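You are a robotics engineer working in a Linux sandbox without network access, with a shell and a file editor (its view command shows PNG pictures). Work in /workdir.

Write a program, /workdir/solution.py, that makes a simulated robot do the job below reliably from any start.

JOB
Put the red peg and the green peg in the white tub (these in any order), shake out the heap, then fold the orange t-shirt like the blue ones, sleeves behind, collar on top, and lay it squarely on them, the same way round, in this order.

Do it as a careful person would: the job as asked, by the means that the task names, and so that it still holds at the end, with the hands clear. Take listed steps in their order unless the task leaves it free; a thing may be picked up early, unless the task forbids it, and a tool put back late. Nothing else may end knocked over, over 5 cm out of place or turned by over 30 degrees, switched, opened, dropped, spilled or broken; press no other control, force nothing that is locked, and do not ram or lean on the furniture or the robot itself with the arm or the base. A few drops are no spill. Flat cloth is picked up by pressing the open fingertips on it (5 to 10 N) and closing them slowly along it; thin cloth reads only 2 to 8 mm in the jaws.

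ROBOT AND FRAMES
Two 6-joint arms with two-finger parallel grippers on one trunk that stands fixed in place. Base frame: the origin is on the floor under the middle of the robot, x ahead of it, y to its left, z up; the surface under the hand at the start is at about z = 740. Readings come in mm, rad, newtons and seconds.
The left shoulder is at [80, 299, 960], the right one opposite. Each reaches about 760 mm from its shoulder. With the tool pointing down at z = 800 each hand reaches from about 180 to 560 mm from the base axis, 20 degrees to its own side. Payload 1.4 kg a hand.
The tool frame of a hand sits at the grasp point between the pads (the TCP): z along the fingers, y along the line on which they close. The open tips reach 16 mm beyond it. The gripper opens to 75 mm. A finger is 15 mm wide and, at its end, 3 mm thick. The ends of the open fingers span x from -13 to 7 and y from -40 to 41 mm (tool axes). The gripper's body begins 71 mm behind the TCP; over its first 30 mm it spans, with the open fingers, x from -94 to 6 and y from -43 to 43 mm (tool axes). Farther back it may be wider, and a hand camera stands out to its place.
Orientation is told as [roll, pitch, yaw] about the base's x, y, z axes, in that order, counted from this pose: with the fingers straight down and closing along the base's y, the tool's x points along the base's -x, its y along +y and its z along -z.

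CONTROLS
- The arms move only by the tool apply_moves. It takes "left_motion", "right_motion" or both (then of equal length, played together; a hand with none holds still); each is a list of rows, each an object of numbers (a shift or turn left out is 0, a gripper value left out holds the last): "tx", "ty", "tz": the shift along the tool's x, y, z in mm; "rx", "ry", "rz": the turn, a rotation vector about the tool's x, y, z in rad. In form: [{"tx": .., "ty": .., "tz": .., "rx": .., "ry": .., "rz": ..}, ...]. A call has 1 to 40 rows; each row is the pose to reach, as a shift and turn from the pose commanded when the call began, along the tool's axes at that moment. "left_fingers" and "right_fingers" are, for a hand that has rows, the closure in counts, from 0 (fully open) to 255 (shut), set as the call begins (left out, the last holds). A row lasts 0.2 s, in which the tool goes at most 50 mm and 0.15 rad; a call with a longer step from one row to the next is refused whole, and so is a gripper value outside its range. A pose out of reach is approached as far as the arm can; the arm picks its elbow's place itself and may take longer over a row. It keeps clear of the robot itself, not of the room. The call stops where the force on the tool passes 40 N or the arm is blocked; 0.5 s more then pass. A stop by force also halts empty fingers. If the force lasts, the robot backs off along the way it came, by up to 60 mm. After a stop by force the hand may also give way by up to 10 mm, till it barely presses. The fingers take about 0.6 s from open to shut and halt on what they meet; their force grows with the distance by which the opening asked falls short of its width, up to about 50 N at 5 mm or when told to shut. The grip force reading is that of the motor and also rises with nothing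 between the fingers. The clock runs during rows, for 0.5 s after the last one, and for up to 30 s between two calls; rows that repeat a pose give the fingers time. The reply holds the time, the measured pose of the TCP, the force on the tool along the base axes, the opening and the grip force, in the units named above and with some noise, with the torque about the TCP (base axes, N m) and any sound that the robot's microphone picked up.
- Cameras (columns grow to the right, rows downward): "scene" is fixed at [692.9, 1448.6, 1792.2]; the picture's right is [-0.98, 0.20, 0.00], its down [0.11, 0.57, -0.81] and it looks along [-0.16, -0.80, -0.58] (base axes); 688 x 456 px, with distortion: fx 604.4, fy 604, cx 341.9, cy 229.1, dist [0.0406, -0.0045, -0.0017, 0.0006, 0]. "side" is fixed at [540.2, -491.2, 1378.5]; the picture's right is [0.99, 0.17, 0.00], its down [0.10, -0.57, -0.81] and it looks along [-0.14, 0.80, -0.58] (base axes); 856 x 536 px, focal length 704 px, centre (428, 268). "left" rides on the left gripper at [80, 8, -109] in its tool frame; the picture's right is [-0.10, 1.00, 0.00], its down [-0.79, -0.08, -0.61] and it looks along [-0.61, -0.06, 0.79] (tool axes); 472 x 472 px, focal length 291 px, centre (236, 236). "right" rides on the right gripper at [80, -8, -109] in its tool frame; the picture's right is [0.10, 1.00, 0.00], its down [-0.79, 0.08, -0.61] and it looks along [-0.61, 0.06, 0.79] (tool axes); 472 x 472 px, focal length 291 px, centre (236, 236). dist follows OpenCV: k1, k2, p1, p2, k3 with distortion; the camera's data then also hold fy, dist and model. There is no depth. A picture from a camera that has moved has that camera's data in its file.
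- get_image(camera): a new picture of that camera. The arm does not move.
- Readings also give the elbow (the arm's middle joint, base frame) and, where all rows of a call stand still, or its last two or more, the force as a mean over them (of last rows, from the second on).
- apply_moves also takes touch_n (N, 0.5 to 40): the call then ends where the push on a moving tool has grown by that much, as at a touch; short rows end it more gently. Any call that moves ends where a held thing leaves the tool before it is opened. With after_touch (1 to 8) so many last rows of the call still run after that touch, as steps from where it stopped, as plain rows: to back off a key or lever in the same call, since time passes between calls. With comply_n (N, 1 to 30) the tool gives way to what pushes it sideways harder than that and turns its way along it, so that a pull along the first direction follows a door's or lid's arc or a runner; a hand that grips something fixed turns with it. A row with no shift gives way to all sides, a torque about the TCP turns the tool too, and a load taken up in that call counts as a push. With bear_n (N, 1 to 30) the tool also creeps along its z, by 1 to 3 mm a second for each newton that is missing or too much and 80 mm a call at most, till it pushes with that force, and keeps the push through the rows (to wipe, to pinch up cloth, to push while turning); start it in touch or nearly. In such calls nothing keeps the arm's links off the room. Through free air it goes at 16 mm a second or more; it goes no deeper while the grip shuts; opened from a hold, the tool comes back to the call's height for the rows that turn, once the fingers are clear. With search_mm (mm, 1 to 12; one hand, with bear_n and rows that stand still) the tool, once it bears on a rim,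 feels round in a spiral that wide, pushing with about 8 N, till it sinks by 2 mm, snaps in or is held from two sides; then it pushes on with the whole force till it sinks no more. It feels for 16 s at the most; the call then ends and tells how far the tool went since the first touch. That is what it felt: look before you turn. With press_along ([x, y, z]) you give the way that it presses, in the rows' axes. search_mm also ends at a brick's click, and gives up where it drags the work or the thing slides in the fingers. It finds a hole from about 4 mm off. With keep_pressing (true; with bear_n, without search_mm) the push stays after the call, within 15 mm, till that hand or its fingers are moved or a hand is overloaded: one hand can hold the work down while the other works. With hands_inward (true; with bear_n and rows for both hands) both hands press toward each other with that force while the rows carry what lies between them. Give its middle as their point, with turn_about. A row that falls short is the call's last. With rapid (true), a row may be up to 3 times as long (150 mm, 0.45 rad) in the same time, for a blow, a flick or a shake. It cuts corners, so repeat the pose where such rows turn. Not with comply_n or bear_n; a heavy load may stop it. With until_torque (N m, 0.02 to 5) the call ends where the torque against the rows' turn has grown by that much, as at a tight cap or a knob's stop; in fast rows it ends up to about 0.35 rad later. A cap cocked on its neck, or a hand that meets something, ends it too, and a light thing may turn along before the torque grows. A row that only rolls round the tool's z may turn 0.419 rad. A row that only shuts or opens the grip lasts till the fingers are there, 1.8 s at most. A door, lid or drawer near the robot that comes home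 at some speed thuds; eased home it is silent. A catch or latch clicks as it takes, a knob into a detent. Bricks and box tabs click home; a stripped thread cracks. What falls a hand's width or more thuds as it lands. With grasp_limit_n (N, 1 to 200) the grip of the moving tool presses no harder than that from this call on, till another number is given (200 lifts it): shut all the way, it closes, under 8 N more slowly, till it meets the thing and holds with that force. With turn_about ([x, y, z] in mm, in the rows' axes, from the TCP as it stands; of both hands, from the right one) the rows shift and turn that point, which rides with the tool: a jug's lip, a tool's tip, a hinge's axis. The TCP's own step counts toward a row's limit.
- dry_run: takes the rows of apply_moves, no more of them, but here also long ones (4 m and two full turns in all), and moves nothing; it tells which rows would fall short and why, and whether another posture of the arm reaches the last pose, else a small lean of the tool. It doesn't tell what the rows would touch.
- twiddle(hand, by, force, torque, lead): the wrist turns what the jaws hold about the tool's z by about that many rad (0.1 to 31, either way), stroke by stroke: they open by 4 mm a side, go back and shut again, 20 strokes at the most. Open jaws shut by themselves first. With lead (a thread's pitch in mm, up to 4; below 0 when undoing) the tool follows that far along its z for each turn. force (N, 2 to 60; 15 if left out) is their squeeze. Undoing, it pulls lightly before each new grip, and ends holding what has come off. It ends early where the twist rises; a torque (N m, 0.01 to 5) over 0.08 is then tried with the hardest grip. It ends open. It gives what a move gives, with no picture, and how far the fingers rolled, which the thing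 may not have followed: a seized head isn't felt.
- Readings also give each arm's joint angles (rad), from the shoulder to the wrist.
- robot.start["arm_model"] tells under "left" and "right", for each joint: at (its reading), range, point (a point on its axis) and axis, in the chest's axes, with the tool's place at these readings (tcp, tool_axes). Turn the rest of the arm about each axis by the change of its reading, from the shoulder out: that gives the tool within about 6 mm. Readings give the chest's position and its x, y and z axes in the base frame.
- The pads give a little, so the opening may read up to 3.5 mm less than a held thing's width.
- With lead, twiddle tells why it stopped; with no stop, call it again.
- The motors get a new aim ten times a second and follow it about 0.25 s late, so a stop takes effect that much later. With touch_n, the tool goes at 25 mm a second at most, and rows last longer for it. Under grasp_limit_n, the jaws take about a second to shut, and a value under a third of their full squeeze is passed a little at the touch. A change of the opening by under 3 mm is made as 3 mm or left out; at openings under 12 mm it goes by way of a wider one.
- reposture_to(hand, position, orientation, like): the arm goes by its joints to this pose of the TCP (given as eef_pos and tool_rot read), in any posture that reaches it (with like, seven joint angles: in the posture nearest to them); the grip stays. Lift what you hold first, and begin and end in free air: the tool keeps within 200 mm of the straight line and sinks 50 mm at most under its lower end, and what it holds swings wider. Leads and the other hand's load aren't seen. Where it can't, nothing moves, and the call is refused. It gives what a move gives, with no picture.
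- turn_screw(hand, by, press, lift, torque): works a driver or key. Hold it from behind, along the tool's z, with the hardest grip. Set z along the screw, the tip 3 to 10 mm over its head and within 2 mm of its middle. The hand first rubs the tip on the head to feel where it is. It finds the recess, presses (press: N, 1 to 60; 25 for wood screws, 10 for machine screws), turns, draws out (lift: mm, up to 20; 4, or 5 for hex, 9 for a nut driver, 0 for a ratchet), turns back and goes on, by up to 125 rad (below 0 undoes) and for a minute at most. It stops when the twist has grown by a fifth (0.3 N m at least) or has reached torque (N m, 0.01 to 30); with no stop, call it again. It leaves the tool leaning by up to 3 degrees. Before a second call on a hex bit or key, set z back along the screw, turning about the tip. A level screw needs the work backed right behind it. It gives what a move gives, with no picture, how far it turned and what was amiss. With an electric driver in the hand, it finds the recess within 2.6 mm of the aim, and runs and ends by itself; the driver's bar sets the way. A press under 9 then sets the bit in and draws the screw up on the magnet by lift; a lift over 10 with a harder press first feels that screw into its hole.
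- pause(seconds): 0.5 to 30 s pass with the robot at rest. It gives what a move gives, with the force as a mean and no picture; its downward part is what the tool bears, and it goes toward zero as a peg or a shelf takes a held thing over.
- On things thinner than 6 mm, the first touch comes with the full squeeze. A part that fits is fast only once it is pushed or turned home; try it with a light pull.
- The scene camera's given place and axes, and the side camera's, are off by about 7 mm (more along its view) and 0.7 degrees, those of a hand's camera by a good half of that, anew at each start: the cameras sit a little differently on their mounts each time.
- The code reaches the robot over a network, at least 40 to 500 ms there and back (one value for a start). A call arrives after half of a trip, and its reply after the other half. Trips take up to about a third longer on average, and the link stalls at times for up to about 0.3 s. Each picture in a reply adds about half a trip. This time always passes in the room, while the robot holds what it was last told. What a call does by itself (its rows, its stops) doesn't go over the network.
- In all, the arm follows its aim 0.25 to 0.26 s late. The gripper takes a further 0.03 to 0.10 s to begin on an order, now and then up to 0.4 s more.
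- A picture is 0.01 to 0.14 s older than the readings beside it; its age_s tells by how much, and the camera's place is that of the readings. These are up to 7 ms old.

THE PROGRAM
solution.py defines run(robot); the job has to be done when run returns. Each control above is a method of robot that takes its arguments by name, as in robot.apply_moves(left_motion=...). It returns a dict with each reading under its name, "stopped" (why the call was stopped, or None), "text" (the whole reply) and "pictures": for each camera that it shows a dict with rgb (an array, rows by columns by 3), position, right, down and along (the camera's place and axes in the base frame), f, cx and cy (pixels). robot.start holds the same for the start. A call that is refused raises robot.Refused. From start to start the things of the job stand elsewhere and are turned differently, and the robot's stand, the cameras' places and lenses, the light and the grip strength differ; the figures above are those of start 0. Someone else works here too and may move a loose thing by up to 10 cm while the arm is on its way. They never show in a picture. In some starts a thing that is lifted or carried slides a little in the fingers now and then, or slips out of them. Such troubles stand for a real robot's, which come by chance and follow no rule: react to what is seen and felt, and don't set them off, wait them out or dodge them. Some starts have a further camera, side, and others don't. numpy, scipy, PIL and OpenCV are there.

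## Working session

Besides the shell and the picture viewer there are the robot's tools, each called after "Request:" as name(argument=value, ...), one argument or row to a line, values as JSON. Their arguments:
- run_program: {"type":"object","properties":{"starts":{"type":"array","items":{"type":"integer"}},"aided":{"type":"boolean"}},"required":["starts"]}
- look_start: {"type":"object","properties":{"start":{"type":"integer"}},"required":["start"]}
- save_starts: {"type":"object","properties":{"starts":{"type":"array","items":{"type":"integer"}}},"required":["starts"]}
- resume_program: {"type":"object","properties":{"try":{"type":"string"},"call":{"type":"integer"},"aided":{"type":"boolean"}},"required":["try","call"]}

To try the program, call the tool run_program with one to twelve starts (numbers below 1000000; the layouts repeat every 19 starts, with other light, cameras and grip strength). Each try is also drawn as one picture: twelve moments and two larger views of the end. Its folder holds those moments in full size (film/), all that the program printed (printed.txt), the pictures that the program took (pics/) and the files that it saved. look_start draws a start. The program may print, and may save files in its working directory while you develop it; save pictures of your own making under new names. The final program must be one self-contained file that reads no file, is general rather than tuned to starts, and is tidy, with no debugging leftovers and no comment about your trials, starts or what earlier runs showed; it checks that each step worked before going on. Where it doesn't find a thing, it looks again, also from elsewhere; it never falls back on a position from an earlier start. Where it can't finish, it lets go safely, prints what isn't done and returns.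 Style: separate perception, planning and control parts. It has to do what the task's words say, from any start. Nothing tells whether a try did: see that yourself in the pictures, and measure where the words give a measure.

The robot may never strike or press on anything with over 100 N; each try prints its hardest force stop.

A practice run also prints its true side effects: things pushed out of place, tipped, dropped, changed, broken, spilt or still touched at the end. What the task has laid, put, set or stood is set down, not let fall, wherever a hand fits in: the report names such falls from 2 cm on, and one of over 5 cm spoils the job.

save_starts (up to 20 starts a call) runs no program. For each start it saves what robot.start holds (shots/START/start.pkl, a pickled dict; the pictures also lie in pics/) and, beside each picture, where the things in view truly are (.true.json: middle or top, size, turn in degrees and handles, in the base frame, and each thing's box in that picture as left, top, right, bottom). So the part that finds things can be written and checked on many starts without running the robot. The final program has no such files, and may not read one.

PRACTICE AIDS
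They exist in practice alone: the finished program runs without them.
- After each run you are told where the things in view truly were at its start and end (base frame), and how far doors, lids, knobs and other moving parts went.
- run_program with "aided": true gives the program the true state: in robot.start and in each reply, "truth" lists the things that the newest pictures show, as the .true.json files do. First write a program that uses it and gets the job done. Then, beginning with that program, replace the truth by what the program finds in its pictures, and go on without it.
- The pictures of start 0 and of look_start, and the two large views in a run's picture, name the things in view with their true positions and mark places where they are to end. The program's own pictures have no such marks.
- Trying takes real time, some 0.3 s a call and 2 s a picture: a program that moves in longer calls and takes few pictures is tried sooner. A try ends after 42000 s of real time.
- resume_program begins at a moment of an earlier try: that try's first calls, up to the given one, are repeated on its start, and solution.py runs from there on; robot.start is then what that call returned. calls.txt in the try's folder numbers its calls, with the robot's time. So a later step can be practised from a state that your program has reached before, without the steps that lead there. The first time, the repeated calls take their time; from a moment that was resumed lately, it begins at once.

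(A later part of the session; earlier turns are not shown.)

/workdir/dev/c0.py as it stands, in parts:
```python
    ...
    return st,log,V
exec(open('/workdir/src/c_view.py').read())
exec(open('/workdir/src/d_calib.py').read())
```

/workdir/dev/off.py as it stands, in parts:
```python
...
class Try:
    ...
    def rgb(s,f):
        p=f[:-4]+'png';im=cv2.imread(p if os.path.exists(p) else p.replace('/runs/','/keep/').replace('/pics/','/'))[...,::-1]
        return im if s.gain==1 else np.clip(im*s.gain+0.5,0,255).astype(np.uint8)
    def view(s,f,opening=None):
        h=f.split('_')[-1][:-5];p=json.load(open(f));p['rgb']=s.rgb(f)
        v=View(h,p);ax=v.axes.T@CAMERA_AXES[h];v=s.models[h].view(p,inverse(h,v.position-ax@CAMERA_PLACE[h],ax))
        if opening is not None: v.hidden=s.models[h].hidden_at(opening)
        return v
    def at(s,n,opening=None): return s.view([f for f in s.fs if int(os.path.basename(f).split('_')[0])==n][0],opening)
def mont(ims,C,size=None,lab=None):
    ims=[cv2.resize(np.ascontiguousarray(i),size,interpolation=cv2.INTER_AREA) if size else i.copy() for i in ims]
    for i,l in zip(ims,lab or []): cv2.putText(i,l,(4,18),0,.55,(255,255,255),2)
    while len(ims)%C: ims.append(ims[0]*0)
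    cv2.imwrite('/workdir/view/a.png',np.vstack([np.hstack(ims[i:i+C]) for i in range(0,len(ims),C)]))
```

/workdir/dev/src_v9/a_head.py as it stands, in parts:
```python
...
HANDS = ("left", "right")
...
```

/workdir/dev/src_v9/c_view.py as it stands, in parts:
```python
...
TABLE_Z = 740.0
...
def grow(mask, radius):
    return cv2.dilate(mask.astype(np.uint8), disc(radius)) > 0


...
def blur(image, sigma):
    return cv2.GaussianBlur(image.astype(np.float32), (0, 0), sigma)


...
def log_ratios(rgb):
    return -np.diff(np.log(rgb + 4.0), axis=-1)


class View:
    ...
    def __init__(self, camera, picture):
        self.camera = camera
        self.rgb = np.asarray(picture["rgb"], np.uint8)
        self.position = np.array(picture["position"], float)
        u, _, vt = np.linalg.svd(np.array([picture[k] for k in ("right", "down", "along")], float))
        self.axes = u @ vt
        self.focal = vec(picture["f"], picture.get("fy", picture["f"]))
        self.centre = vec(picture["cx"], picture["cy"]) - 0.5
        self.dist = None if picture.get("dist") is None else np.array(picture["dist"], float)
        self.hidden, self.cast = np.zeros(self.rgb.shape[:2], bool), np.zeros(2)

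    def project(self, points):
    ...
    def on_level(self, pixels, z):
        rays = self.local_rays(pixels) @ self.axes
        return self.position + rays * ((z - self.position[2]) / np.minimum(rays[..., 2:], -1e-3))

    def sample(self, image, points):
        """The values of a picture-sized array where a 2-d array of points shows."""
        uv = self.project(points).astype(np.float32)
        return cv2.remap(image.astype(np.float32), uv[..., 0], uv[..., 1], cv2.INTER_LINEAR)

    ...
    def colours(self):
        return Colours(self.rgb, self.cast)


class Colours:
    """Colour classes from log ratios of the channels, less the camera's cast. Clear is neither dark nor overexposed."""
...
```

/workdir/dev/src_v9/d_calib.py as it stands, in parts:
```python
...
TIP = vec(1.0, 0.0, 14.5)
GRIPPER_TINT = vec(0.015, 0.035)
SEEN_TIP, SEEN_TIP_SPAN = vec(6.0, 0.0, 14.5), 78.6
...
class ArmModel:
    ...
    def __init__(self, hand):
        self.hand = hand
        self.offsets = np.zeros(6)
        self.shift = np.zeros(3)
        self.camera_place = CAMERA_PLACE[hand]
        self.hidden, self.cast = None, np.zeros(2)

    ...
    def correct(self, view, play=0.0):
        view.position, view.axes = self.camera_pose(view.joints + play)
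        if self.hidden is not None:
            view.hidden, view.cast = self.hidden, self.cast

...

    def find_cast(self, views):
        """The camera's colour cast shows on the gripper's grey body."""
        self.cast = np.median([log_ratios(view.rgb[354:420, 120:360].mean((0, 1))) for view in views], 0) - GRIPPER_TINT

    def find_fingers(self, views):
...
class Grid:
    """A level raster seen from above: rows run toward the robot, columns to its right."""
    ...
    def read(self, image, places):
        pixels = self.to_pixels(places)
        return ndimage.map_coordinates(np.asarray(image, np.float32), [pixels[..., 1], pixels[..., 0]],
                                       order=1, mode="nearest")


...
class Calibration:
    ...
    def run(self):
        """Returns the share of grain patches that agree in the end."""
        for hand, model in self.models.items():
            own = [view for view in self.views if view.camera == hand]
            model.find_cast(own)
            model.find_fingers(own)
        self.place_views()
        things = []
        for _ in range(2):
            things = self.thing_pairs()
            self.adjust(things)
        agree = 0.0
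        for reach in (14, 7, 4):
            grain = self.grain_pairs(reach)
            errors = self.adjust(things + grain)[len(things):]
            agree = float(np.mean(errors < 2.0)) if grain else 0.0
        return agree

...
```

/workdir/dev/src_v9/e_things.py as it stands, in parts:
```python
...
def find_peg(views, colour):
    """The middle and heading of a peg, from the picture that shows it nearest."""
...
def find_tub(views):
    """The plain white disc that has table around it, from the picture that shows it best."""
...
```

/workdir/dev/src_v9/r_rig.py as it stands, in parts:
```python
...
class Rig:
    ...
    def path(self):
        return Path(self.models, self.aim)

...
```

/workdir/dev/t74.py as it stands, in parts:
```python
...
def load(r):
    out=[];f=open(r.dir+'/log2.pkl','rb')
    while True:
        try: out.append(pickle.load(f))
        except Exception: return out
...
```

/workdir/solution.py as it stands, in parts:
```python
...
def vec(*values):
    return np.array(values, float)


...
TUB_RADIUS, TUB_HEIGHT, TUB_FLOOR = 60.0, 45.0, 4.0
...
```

View /workdir/view/a.png

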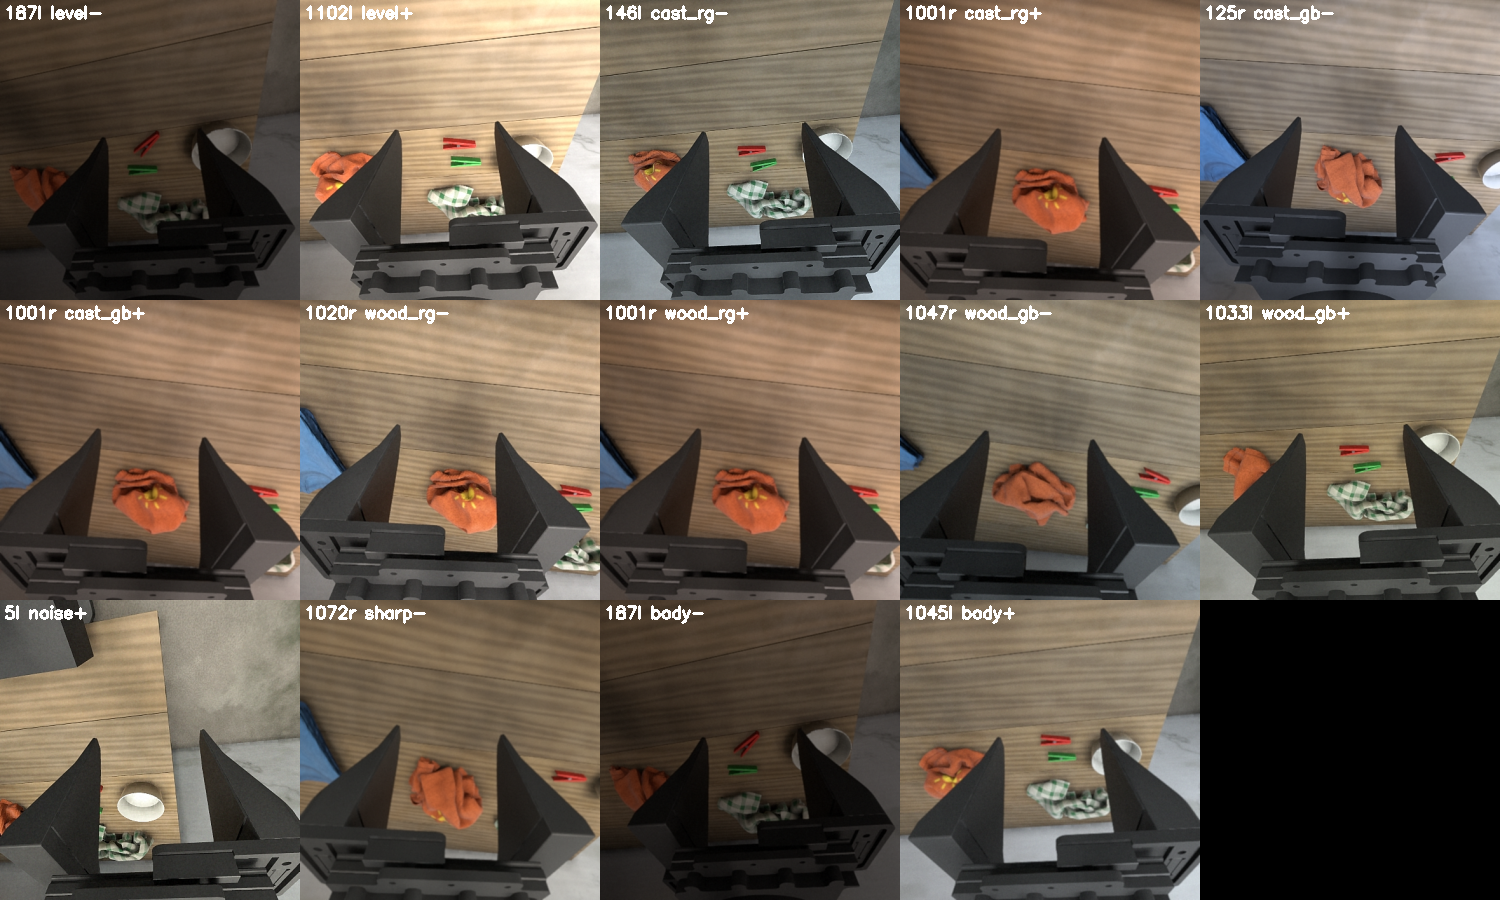

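```bash
cd /workdir && cat > dev/t86.py <<'EOF'
exec(open('/workdir/dev/off.py').read())
F={}
for d in sorted(glob.glob('/workdir/runs/04*/pics'))+sorted(glob.glob('/workdir/shots/*/pics')):
    n=int(d.split('/')[-2].split('start')[-1])
    for h in HANDS:
        if os.path.exists(d+'/000_%s.json'%h): F[n,h]=(json.load(open(d+'/000_%s.json'%h)),d+'/000_%s.png'%h)
K=sorted(F,key=lambda k:F[k][0]['f']);print(len(K),np.percentile([F[k][0]['f'] for k in K],[0,2,10,50,90,98,100]),[(k,F[k][0]['f']) for k in K[:3]+K[-6:]])
print({tuple(sorted(F[k][0])) for k in K},{cv2.imread(F[k][1]).shape for k in K},np.ptp([[F[k][0]['cx'],F[k][0]['cy']] for k in K],axis=0),[F[k][0]['f'] for k in ((1001,'right'),(1020,'right'),(179,'right'),(1047,'right'))])
ims=[];S=K[:4]+K[-4:]+[(1001,'right'),(1020,'right'),(179,'right'),(1042,'right')]
for k in S:
    im=cv2.imread(F[k][1])
    for (a,b,c,d),col in (((354,420,120,360),(0,255,0)),((170,260,200,270),(255,0,0)),((230,300,90,380),(0,0,255)),((165,345,110,200),(0,255,255)),((165,345,270,360),(0,255,255))): cv2.rectangle(im,(c,a),(d,b),col,1)
    ims.append(im)
mont(ims,4,(350,350),['%d%s f%.0f'%(k[0],k[1][0],F[k][0]['f']) for k in S])
EOF
python3 dev/t86.py
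```

```text
480 [291.2 291.2 291.2 291.2 291.2 291.2 291.2] [((102, 'left'), 291.2), ((102, 'right'), 291.2), ((107, 'left'), 291.2), ((7, 'left'), 291.2), ((7, 'right'), 291.2), ((8, 'left'), 291.2), ((8, 'right'), 291.2), ((9, 'left'), 291.2), ((9, 'right'), 291.2)]
{('age_s', 'along', 'cx', 'cy', 'down', 'f', 'position', 'right')} {(472, 472, 3)} [0. 0.] [291.2, 291.2, 291.2, 291.2]
```

View /workdir/view/a.png

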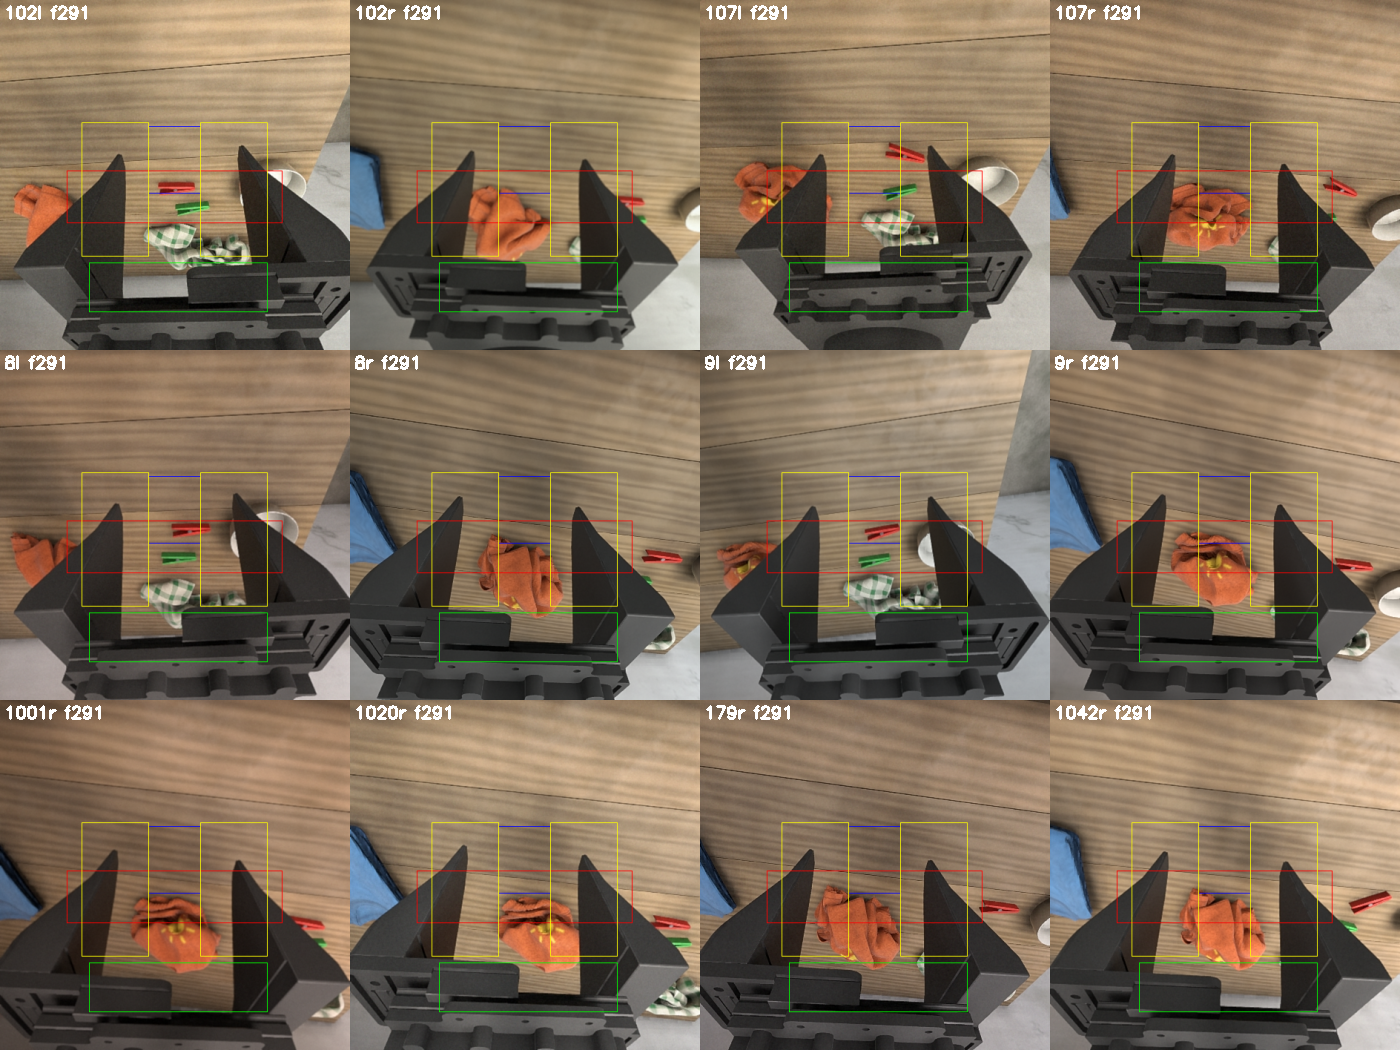

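```bash
cd /workdir && cat > dev/t87.py <<'EOF'
exec(open('/workdir/dev/off.py').read())
def cands(ims):
    A=np.array(ims,np.float32)
    o={'old':np.median([log_ratios(i[354:420,120:360].mean((0,1))) for i in A],0)}
    o['low']=np.median([log_ratios(i[430:465,150:330].mean((0,1))) for i in A],0)
    o['low2']=np.median([log_ratios(i[420:450,140:340].mean((0,1))) for i in A],0)
    o['med']=np.median([log_ratios(blur(i[380:460,130:350],3)) for i in A],(0,1,2))
    o['med2']=np.median([log_ratios(blur(i[354:440,120:360],3)) for i in A],(0,1,2))
    r=np.array([log_ratios(blur(i[:165],1))[::3,::3] for i in A]);c=r-o['low'];w=(c[...,0]>.03)&(c[...,0]<.35)&(c[...,1]>.07)&(c[...,1]<.5)
    return o,np.median(r[w],0),np.median(A[:,:165].max(-1)),np.median(A[:,:300].max(-1)),np.median(A[:,:260,200:270].max(-1))
def a(x):
    d,h=x;return (d.split('/')[-1][-3:]+h[0],)+cands([cv2.imread(f)[...,::-1] for f in sorted(glob.glob(d+'/0[0-2]?_%s.png'%h))[:8]])
def b(f): return (f.split('/')[3]+f.split('_')[-1][0],)+cands([cv2.imread(f)[...,::-1]])
if __name__=='__main__':
  P=Pool(4)
  for R in (P.map(a,[(d,h) for d in sorted(glob.glob('/workdir/keep/04[1-4]*')) for h in HANDS]),P.map(b,sorted(glob.glob('/workdir/shots/1???/pics/000_left.png')+glob.glob('/workdir/shots/1???/pics/000_right.png')))):
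    print(len(R))
    for k in R[0][1]:
        D=np.array([r[2]-r[1][k] for r in R]);print(k,'wood-body med',np.median(D,0).round(3),'std',D.std(0).round(3),'min',D.min(0).round(3),'max',D.max(0).round(3),'vs old',np.median([r[1][k]-r[1]['old'] for r in R],0).round(3))
    for i in (3,4,5): print(np.percentile([r[i] for r in R],[0,2,10,25,50,90,100]),[r[0] for r in sorted(R,key=lambda r:r[i])[:6]])
EOF
python3 dev/t87.py
```

```text
96
old wood-body med [0.121 0.174] std [0.011 0.015] min [0.088 0.127] max [0.137 0.195] vs old [0. 0.]
low wood-body med [0.139 0.193] std [0.005 0.007] min [0.122 0.174] max [0.15  0.222] vs old [-0.017 -0.018]
low2 wood-body med [0.137 0.191] std [0.006 0.009] min [0.115 0.166] max [0.152 0.22 ] vs old [-0.016 -0.017]
med wood-body med [0.135 0.189] std [0.006 0.009] min [0.117 0.164] max [0.148 0.217] vs old [-0.014 -0.014]
med2 wood-body med [0.133 0.184] std [0.007 0.011] min [0.108 0.156] max [0.147 0.21 ] vs old [-0.011 -0.011]
[ 64.  120.8 132.5 141.  148.5 166.5 187. ] ['187l', '180l', '136r', '153l', '150l', '171r']
[ 60.   118.6  129.5  136.75 143.   163.5  186.  ] ['187l', '180l', '150l', '136r', '153l', '176r']
[ 65.  121.7 134.  142.  148.5 167.5 190. ] ['187l', '180l', '136r', '153l', '150l', '176r']
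320
old wood-body med [0.109 0.15 ] std [0.019 0.023] min [-0.013  0.037] max [0.145 0.203] vs old [0. 0.]
low wood-body med [0.138 0.194] std [0.008 0.01 ] min [0.119 0.165] max [0.16  0.217] vs old [-0.029 -0.043]
low2 wood-body med [0.138 0.193] std [0.008 0.011] min [0.112 0.149] max [0.159 0.216] vs old [-0.028 -0.042]
med wood-body med [0.137 0.19 ] std [0.008 0.011] min [0.115 0.149] max [0.159 0.212] vs old [-0.027 -0.04 ]
med2 wood-body med [0.136 0.186] std [0.009 0.012] min [0.064 0.128] max [0.158 0.209] vs old [-0.026 -0.034]
[ 98.   123.76 136.   145.   157.   185.   223.  ] ['1055r', '1082r', '1072r', '1141r', '1149r', '1032l']
[ 97.   120.14 132.   141.   152.   175.1  211.  ] ['1055r', '1082r', '1072r', '1141r', '1032l', '1149r']
[ 93. 121. 130. 142. 153. 181. 222.] ['1082r', '1055r', '1141r', '1014r', '1072r', '1145r']
```

```bash
cd /workdir && cp solution.py dev/solution_044.py && python3 - <<'EOF'
def sub(f,a,b):
    s=open(f).read();assert s.count(a)==1,(f,a,s.count(a));open(f,'w').write(s.replace(a,b))
sub('src/c_view.py','self.hidden, self.cast = np.zeros(self.rgb.shape[:2], bool), np.zeros(2)','self.hidden, self.gain, self.cast = np.zeros(self.rgb.shape[:2], bool), 1.0, np.zeros(2)')
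sub('src/c_view.py','Colours(self.rgb, self.cast)','Colours(self.gain * self.rgb, self.cast)')
sub('src/d_calib.py','GRIPPER_TINT = vec(0.015, 0.035)','TABLE_LIGHT, GRIPPER_TINT = 145.0, vec(0.0, 0.02)')
sub('src/d_calib.py','self.hidden, self.cast = None, np.zeros(2)','self.hidden, self.gain, self.cast = None, 1.0, np.zeros(2)')
sub('src/d_calib.py','view.hidden, view.cast = self.hidden, self.cast','view.hidden, view.gain, view.cast = self.hidden, self.gain, self.cast')
sub('src/d_calib.py','''    def find_cast(self, views):
        """The camera's colour cast shows on the gripper's grey body."""
        self.cast = np.median([log_ratios(view.rgb[354:420, 120:360].mean((0, 1))) for view in views], 0) - GRIPPER_TINT
''','''    def find_balance(self, views):
        """How dim the camera is shows on the table, and its colour cast on the gripper's grey body."""
        self.gain = max(TABLE_LIGHT / np.median([view.rgb[:165].max(-1) for view in views]), 1.0)
        greys = self.gain * np.array([view.rgb[430:465, 150:330].mean((0, 1)) for view in views])
        self.cast = np.median(log_ratios(greys), 0) - GRIPPER_TINT
''')
sub('src/d_calib.py','model.find_cast(own)','model.find_balance(own)')
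EOF
cat > dev/t88.py <<'EOF'
# margins of the tub finder on the close looks
exec(open('/workdir/dev/off.py').read())
grid = Grid((200, 780), (-100, 680), 2.0, TABLE_Z + TUB_HEIGHT)
radius = np.hypot(*np.mgrid[-38:39, -38:39]) * grid.step
inside, ring = radius < TUB_RADIUS, (radius > TUB_RADIUS) & (radius < TUB_RADIUS + 14)
share=lambda mask, kernel: cv2.filter2D(mask, -1, (kernel / kernel.sum()).astype(np.float32), borderType=cv2.BORDER_CONSTANT)
def marks(view):
    colours, free = view.colours(), ~view.hidden
    pegs = grow(colours.red | colours.green, 3)
    pale = colours.grey & (colours.light > 70) & ~pegs
    tint = np.clip(colours.rg, -0.3, 0.06) * ~pegs
    patterned = (np.abs(tint - blur(tint, 3) / (blur(~pegs, 3) + 1e-6)) > 0.03) & ~pegs
    layers = (free, pale, pegs, colours.wood & ~pale, patterned)
    seen, *inner, wood, pattern = (view.sample(mask & free, grid.points) for mask in layers)
    shown = share(seen, inside)
    white, pegged, pattern = (share(mask, inside) / (shown + 0.02) for mask in (*inner, pattern))
    framed = share(wood, ring) / (share(seen, ring) + 0.02)
    near=(np.linalg.norm(grid.points[...,:2]-view.on_level([(236,140)],785)[0,:2],axis=-1)<80)&(shown>.8);k=np.unravel_index(((2*(white+pegged)+framed)*near).argmax(),near.shape)
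    return [a[k] for a in (shown,white,white+pegged,pattern,framed)]
def one(d):
    t=Try(d);return t.name,np.array([marks(t.view(t.fs[16+i],o)) for i,o in ((0,75),(2,20),(3,32),(5,20),(6,32))[:2 if d.endswith('044_start187') else 5]]),[round(m.gain,2) for m in t.models.values()]
if __name__=='__main__':
    R=Pool(4).map(one,[d for a in sys.argv[1:] for d in sorted(glob.glob('/workdir/runs/%s_start*'%a))])
    for i,(n,s) in enumerate((('shown>.85',1),('white>.45',1),('sum>.75',1),('pattern<.11',-1),('framed>.6',1))):
        o=sorted((((s*M[:,i]).min()*s,name[-4:],(s*M[:,i]).argmin()) for name,M,_ in R),reverse=s<0);print(n,'med %.2f'%o[len(o)//2][0],' '.join('%s/%d:%.2f'%(b,c,a) for a,b,c in o[:6]))
    print([(n,M.round(2).tolist(),g) for n,M,g in R if n.endswith('187')])
EOF
TAG=b python3 dev/t88.py 041 042 043 044
```

```text
shown>.85 med 0.94 t165/3:0.80 t134/1:0.81 t164/4:0.81 t185/2:0.86 t183/3:0.87 t138/3:0.89
white>.45 med 0.69 t185/0:0.00 t183/1:0.00 t164/1:0.00 t165/3:0.00 t134/1:0.00 t138/3:0.36
sum>.75 med 0.97 t185/0:0.00 t165/3:0.12 t134/1:0.24 t183/1:0.25 t164/1:0.26 t138/3:0.36
pattern<.11 med 0.01 t183/3:0.10 t164/3:0.10 t185/4:0.07 t138/3:0.07 t146/4:0.03 t135/4:0.02
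framed>.6 med 0.87 t134/3:0.60 t165/4:0.65 t185/4:0.69 t168/3:0.70 t149/3:0.72 t184/3:0.73
[('044_start187', [[1.0, 0.9700000286102295, 0.9700000286102295, 0.0, 0.8600000143051147], [0.9599999785423279, 0.7900000214576721, 0.9700000286102295, 0.009999999776482582, 0.8299999833106995]], [np.float64(2.27), 1.0])]
```

```bash
cd /workdir && cat > dev/t89.py <<'EOF'
exec(open('/workdir/dev/off.py').read())
ims=[];lab=[]
for name in sys.argv[1:]:
    t=Try(name);fs=list(itertools.takewhile(lambda f:'left' in os.path.basename(f),t.fs[16:]))[:9]
    for f in fs:
        v=t.view(f,30);tub=find_tub([v]);im=v.rgb[...,::-1].copy()
        if tub: cv2.circle(im,v.project(vec(*tub.middle,785)).astype(int).tolist(),60,(0,255,0),3)
        for c in('red','green'):
            p=find_peg([v],c)
            if p: cv2.circle(im,v.project(vec(*p.middle,749)).astype(int).tolist(),8,(255,0,255),-1)
        ims.append(im);lab.append(name[-3:]+' '+os.path.basename(f)[:3])
    ims+=[ims[0]*0]*(9-len(fs));lab+=['']*(9-len(fs))
mont(ims,9,(170,170),lab)
EOF
TAG=b python3 dev/t89.py 044_start185 044_start183 042_start164 043_start165 041_start134 041_start138
```

```text
(no output)
```

View /workdir/view/a.png

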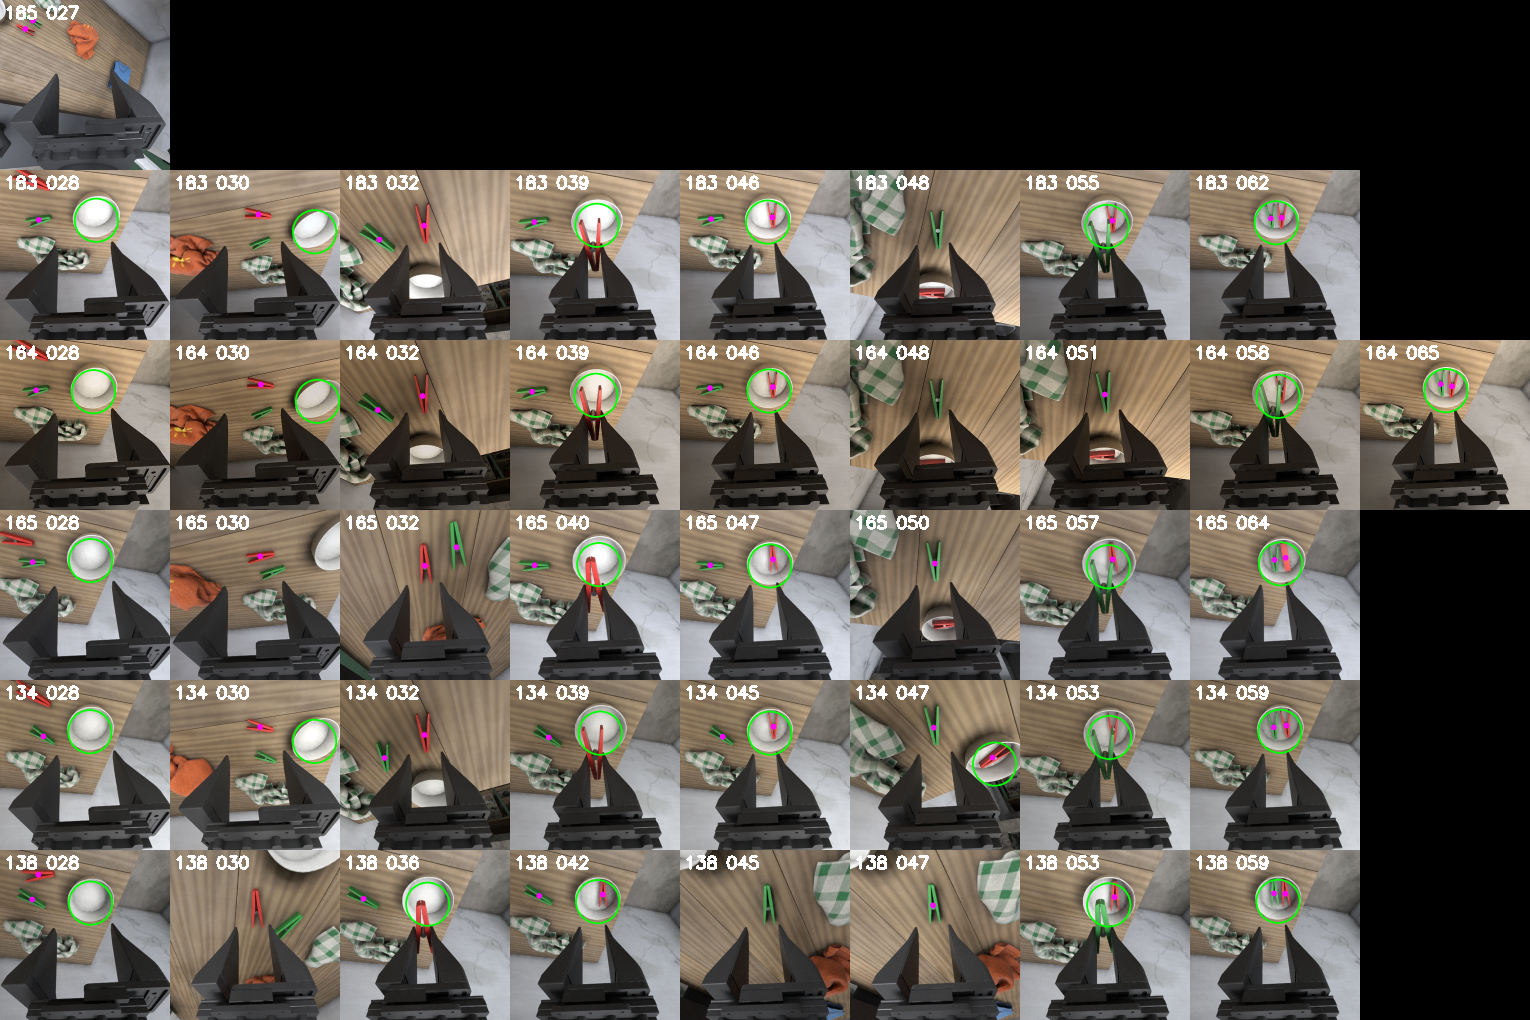

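```bash
cd /workdir && cat > dev/t90.py <<'EOF'
exec(open('/workdir/dev/off.py').read())
def last_tub(t):
    i=16
    while not('right' in os.path.basename(t.fs[i]) and i>20): i+=1
    return t.view(t.fs[i-1],32)
def one(d):
    t=Try(d);v=last_tub(t) if not d.endswith('187') else t.view([f for f in t.fs if 'left' in os.path.basename(f)][-1],32);tub=find_tub([v]);C=v.colours()
    c=v.project(vec(*tub.middle,752)).astype(int);s=np.s_[max(c[1]-50,0):c[1]+50,c[0]-50:c[0]+50]
    im=cv2.resize(np.clip(v.rgb[s][...,::-1]*getattr(v,'gain',1),0,255).astype(np.uint8),(200,200),interpolation=cv2.INTER_NEAREST)
    for m in (C.red,C.green):
        cv2.drawContours(im,cv2.findContours(cv2.resize(m[s].astype(np.uint8),(200,200),interpolation=0),cv2.RETR_LIST,1)[0],-1,(255,0,0),1)
    ok=''.join(k[0].upper() if find_peg([v],k) else '-' for k in('red','green'))
    rg,gb=C.rg[s],C.gb[s];r=rg>.3;r&=gb<.6*rg;g=rg<-.15
    return im,t.name[-3:]+ok,[np.percentile(rg[r],50),np.percentile(rg[r],90),np.median(gb[r]/rg[r]),np.percentile(rg[g],50),np.percentile(rg[g],10),np.percentile(gb[g],50),np.percentile(gb[g],90),np.median(-gb[g]/rg[g])]
if __name__=='__main__':
    R=Pool(4).map(one,[d for a in sys.argv[1:] for d in sorted(glob.glob('/workdir/runs/%s_start*'%a))])
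    print([r[1] for r in R if '-' in r[1]]);print('red rg50 rg90 ratio | green rg50 rg10 gb50 gb90 ratio');print(np.percentile([r[2] for r in R],[0,10,50,90,100],axis=0).round(2))
    mont([r[0] for r in R],8,None,[r[1] for r in R])
EOF
SRC=dev/solution_044.py TAG=a python3 dev/t90.py 041 042 043 2>&1 | head -1;  TAG=b python3 dev/t90.py 041 042 043 044
```

```text
[]multiprocessing.pool.RemoteTraceback: 
"""
Traceback (most recent call last):
  File "/workdir/dev/t90.py", line 8, in one
    c=v.project(vec(*tub.middle,752)).astype(int);s=np.s_[max(c[1]-50,0):c[1]+50,c[0]-50:c[0]+50]
                     ^^^^^^^^^^
AttributeError: 'NoneType' object has no attribute 'middle'
"""

The above exception was the direct cause of the following exception:

Traceback (most recent call last):
  File "/workdir/dev/t90.py", line 16, in <module>
    R=Pool(4).map(one,[d for a in sys.argv[1:] for d in sorted(glob.glob('/workdir/runs/%s_start*'%a))])
AttributeError: 'NoneType' object has no attribute 'middle'
```

View /workdir/view/a.png

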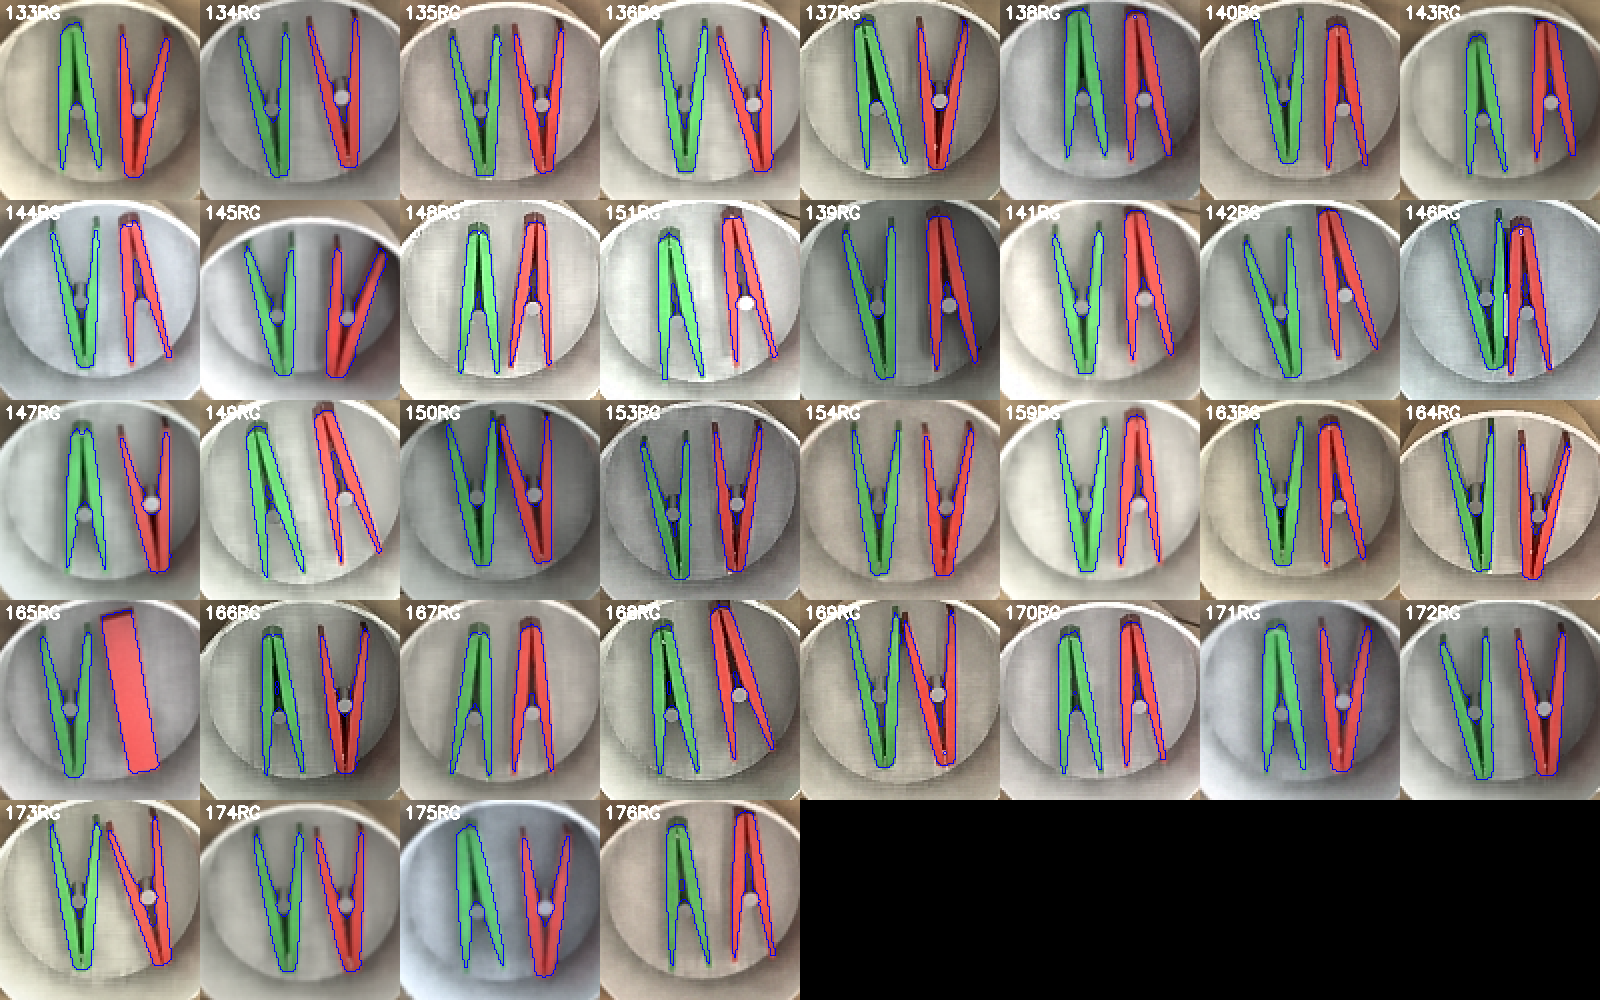

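```bash
cd /workdir && sed -i "s/t.view(\[f for f in t.fs if 'left' in os.path.basename(f)\]\[-1\],32)/next(v for v in (t.view(f,32) for f in t.fs[::-1] if 'left' in os.path.basename(f)) if np.linalg.norm(v.on_level([(236,140)],785)[0,:2]-(500,444))<40)/" dev/t90.py && TAG=b python3 dev/t90.py 041 042 043 044 2>&1 | tail -8
```

```text
[]
red rg50 rg90 ratio | green rg50 rg10 gb50 gb90 ratio
[[ 0.66  0.75  0.08 -0.59 -0.79  0.47  0.57  0.93]
 [ 0.71  0.85  0.1  -0.54 -0.68  0.48  0.59  0.96]
 [ 0.79  0.97  0.1  -0.51 -0.66  0.49  0.61  0.98]
 [ 0.83  1.03  0.11 -0.48 -0.64  0.52  0.63  1.  ]
 [ 0.91  1.12  0.12 -0.48 -0.61  0.57  0.72  1.  ]]
```

View /workdir/view/a.png

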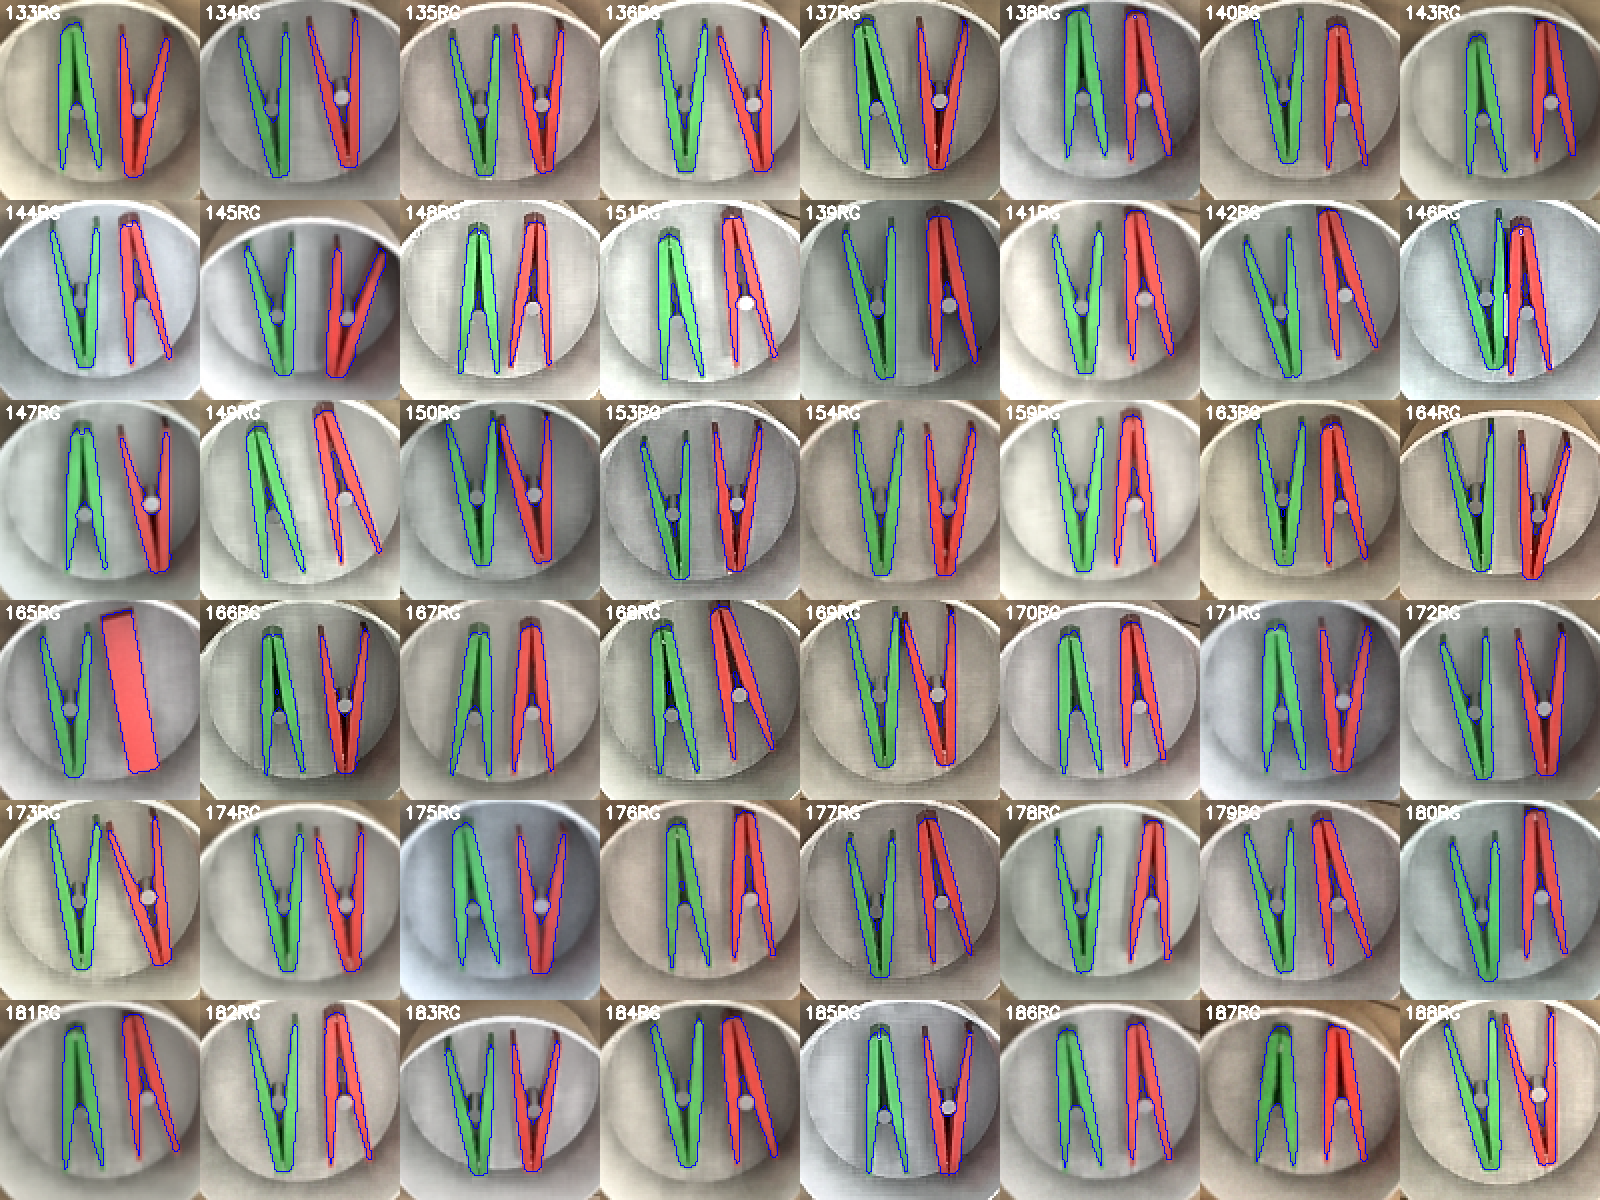

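```bash
cd /workdir && cat > dev/t91.py <<'EOF'
exec(open('/workdir/dev/off.py').read())
for name,n,c,o in (('043_start165',64,'red',30),('041_start138',59,'green',30),('041_start138',30,'red',42),('041_start138',45,'green',42),('042_start164',48,'green',42),('044_start183',48,'green',42),('044_start183',30,'green',75),('043_start165',30,'green',75),('041_start138',30,'red',30)):
    v=Try(name).at(n,o);p=find_peg([v],c);print(name,n,c,p and p.middle.round())
EOF
TAG=b python3 dev/t91.py; python3 dev/v21.py 044 | grep '\*'; cat src/*.py > solution.py; python3 -m py_compile solution.py; awk 'length>120' solution.py | wc -l
```

```text
043_start165 64 red [511. 473.]
041_start138 59 green [516. 426.]
041_start138 30 red [487. 293.]
041_start138 45 green [560. 265.]
042_start164 48 green [566. 261.]
044_start183 48 green [566. 257.]
044_start183 30 green [570. 256.]
043_start165 30 green [571. 287.]
041_start138 30 red None
177 pile [ 464. -371.] 7 | sides    0   13 collar    7 fold   -3 | e0.51 s0.53 o0.23 c0.83 m0.43 f0.38 h0.35 *
178 pile [ 488. -362.] -13 | sides   -3   10 collar    3 fold   -8 | e0.40 s0.30 o0.24 c0.60 m0.57 f0.37 h0.38 *
179 pile [ 482. -373.] 10 | sides   12   -8 collar    7 fold   -4 | e0.48 s0.16 o0.28 c0.65 m0.07 f0.39 h0.40 *
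180 pile [ 477. -353.] 6 | sides    4   10 collar    4 fold    3 | e0.38 s0.53 o0.52 c0.78 m0.43 f0.38 h0.21 *
181 pile [ 469. -376.] -5 | sides    9   -1 collar    7 fold   -4 | e0.36 s0.33 o0.17 c0.77 m0.64 f0.36 h0.34 *
182 pile [ 492. -431.] 16 | sides   -1    7 collar   -7 fold    8 | e0.30 s0.22 o0.39 c0.66 m0.29 f0.39 h0.53 *
183 pile [ 481. -398.] -7 | sides    3   -7 collar   -0 fold    4 | e0.29 s0.16 o0.24 c0.65 m0.50 f0.39 h0.36 *
184 pile [ 481. -402.] 18 | sides   13   -4 collar    9 fold   -3 | e0.51 s0.37 o0.29 c0.74 m0.14 f0.37 h0.53 *
185 pile [ 477. -343.] -1 | sides  -11    8 collar    5 fold   -3 | e0.45 s0.11 o0.28 c0.65 m0.07 f0.39 h0.35 *
186 pile [ 460. -326.] -16 | sides    4   -4 collar   -1 fold   -6 | e0.24 s0.29 o0.33 c0.62 m0.86 f0.39 h0.53 *
188 pile [ 459. -375.] 0 | sides    9  -13 collar    3 fold   -2 | e0.52 s0.16 o0.34 c0.58 m0.00 f0.38 h0.64 *
0
```

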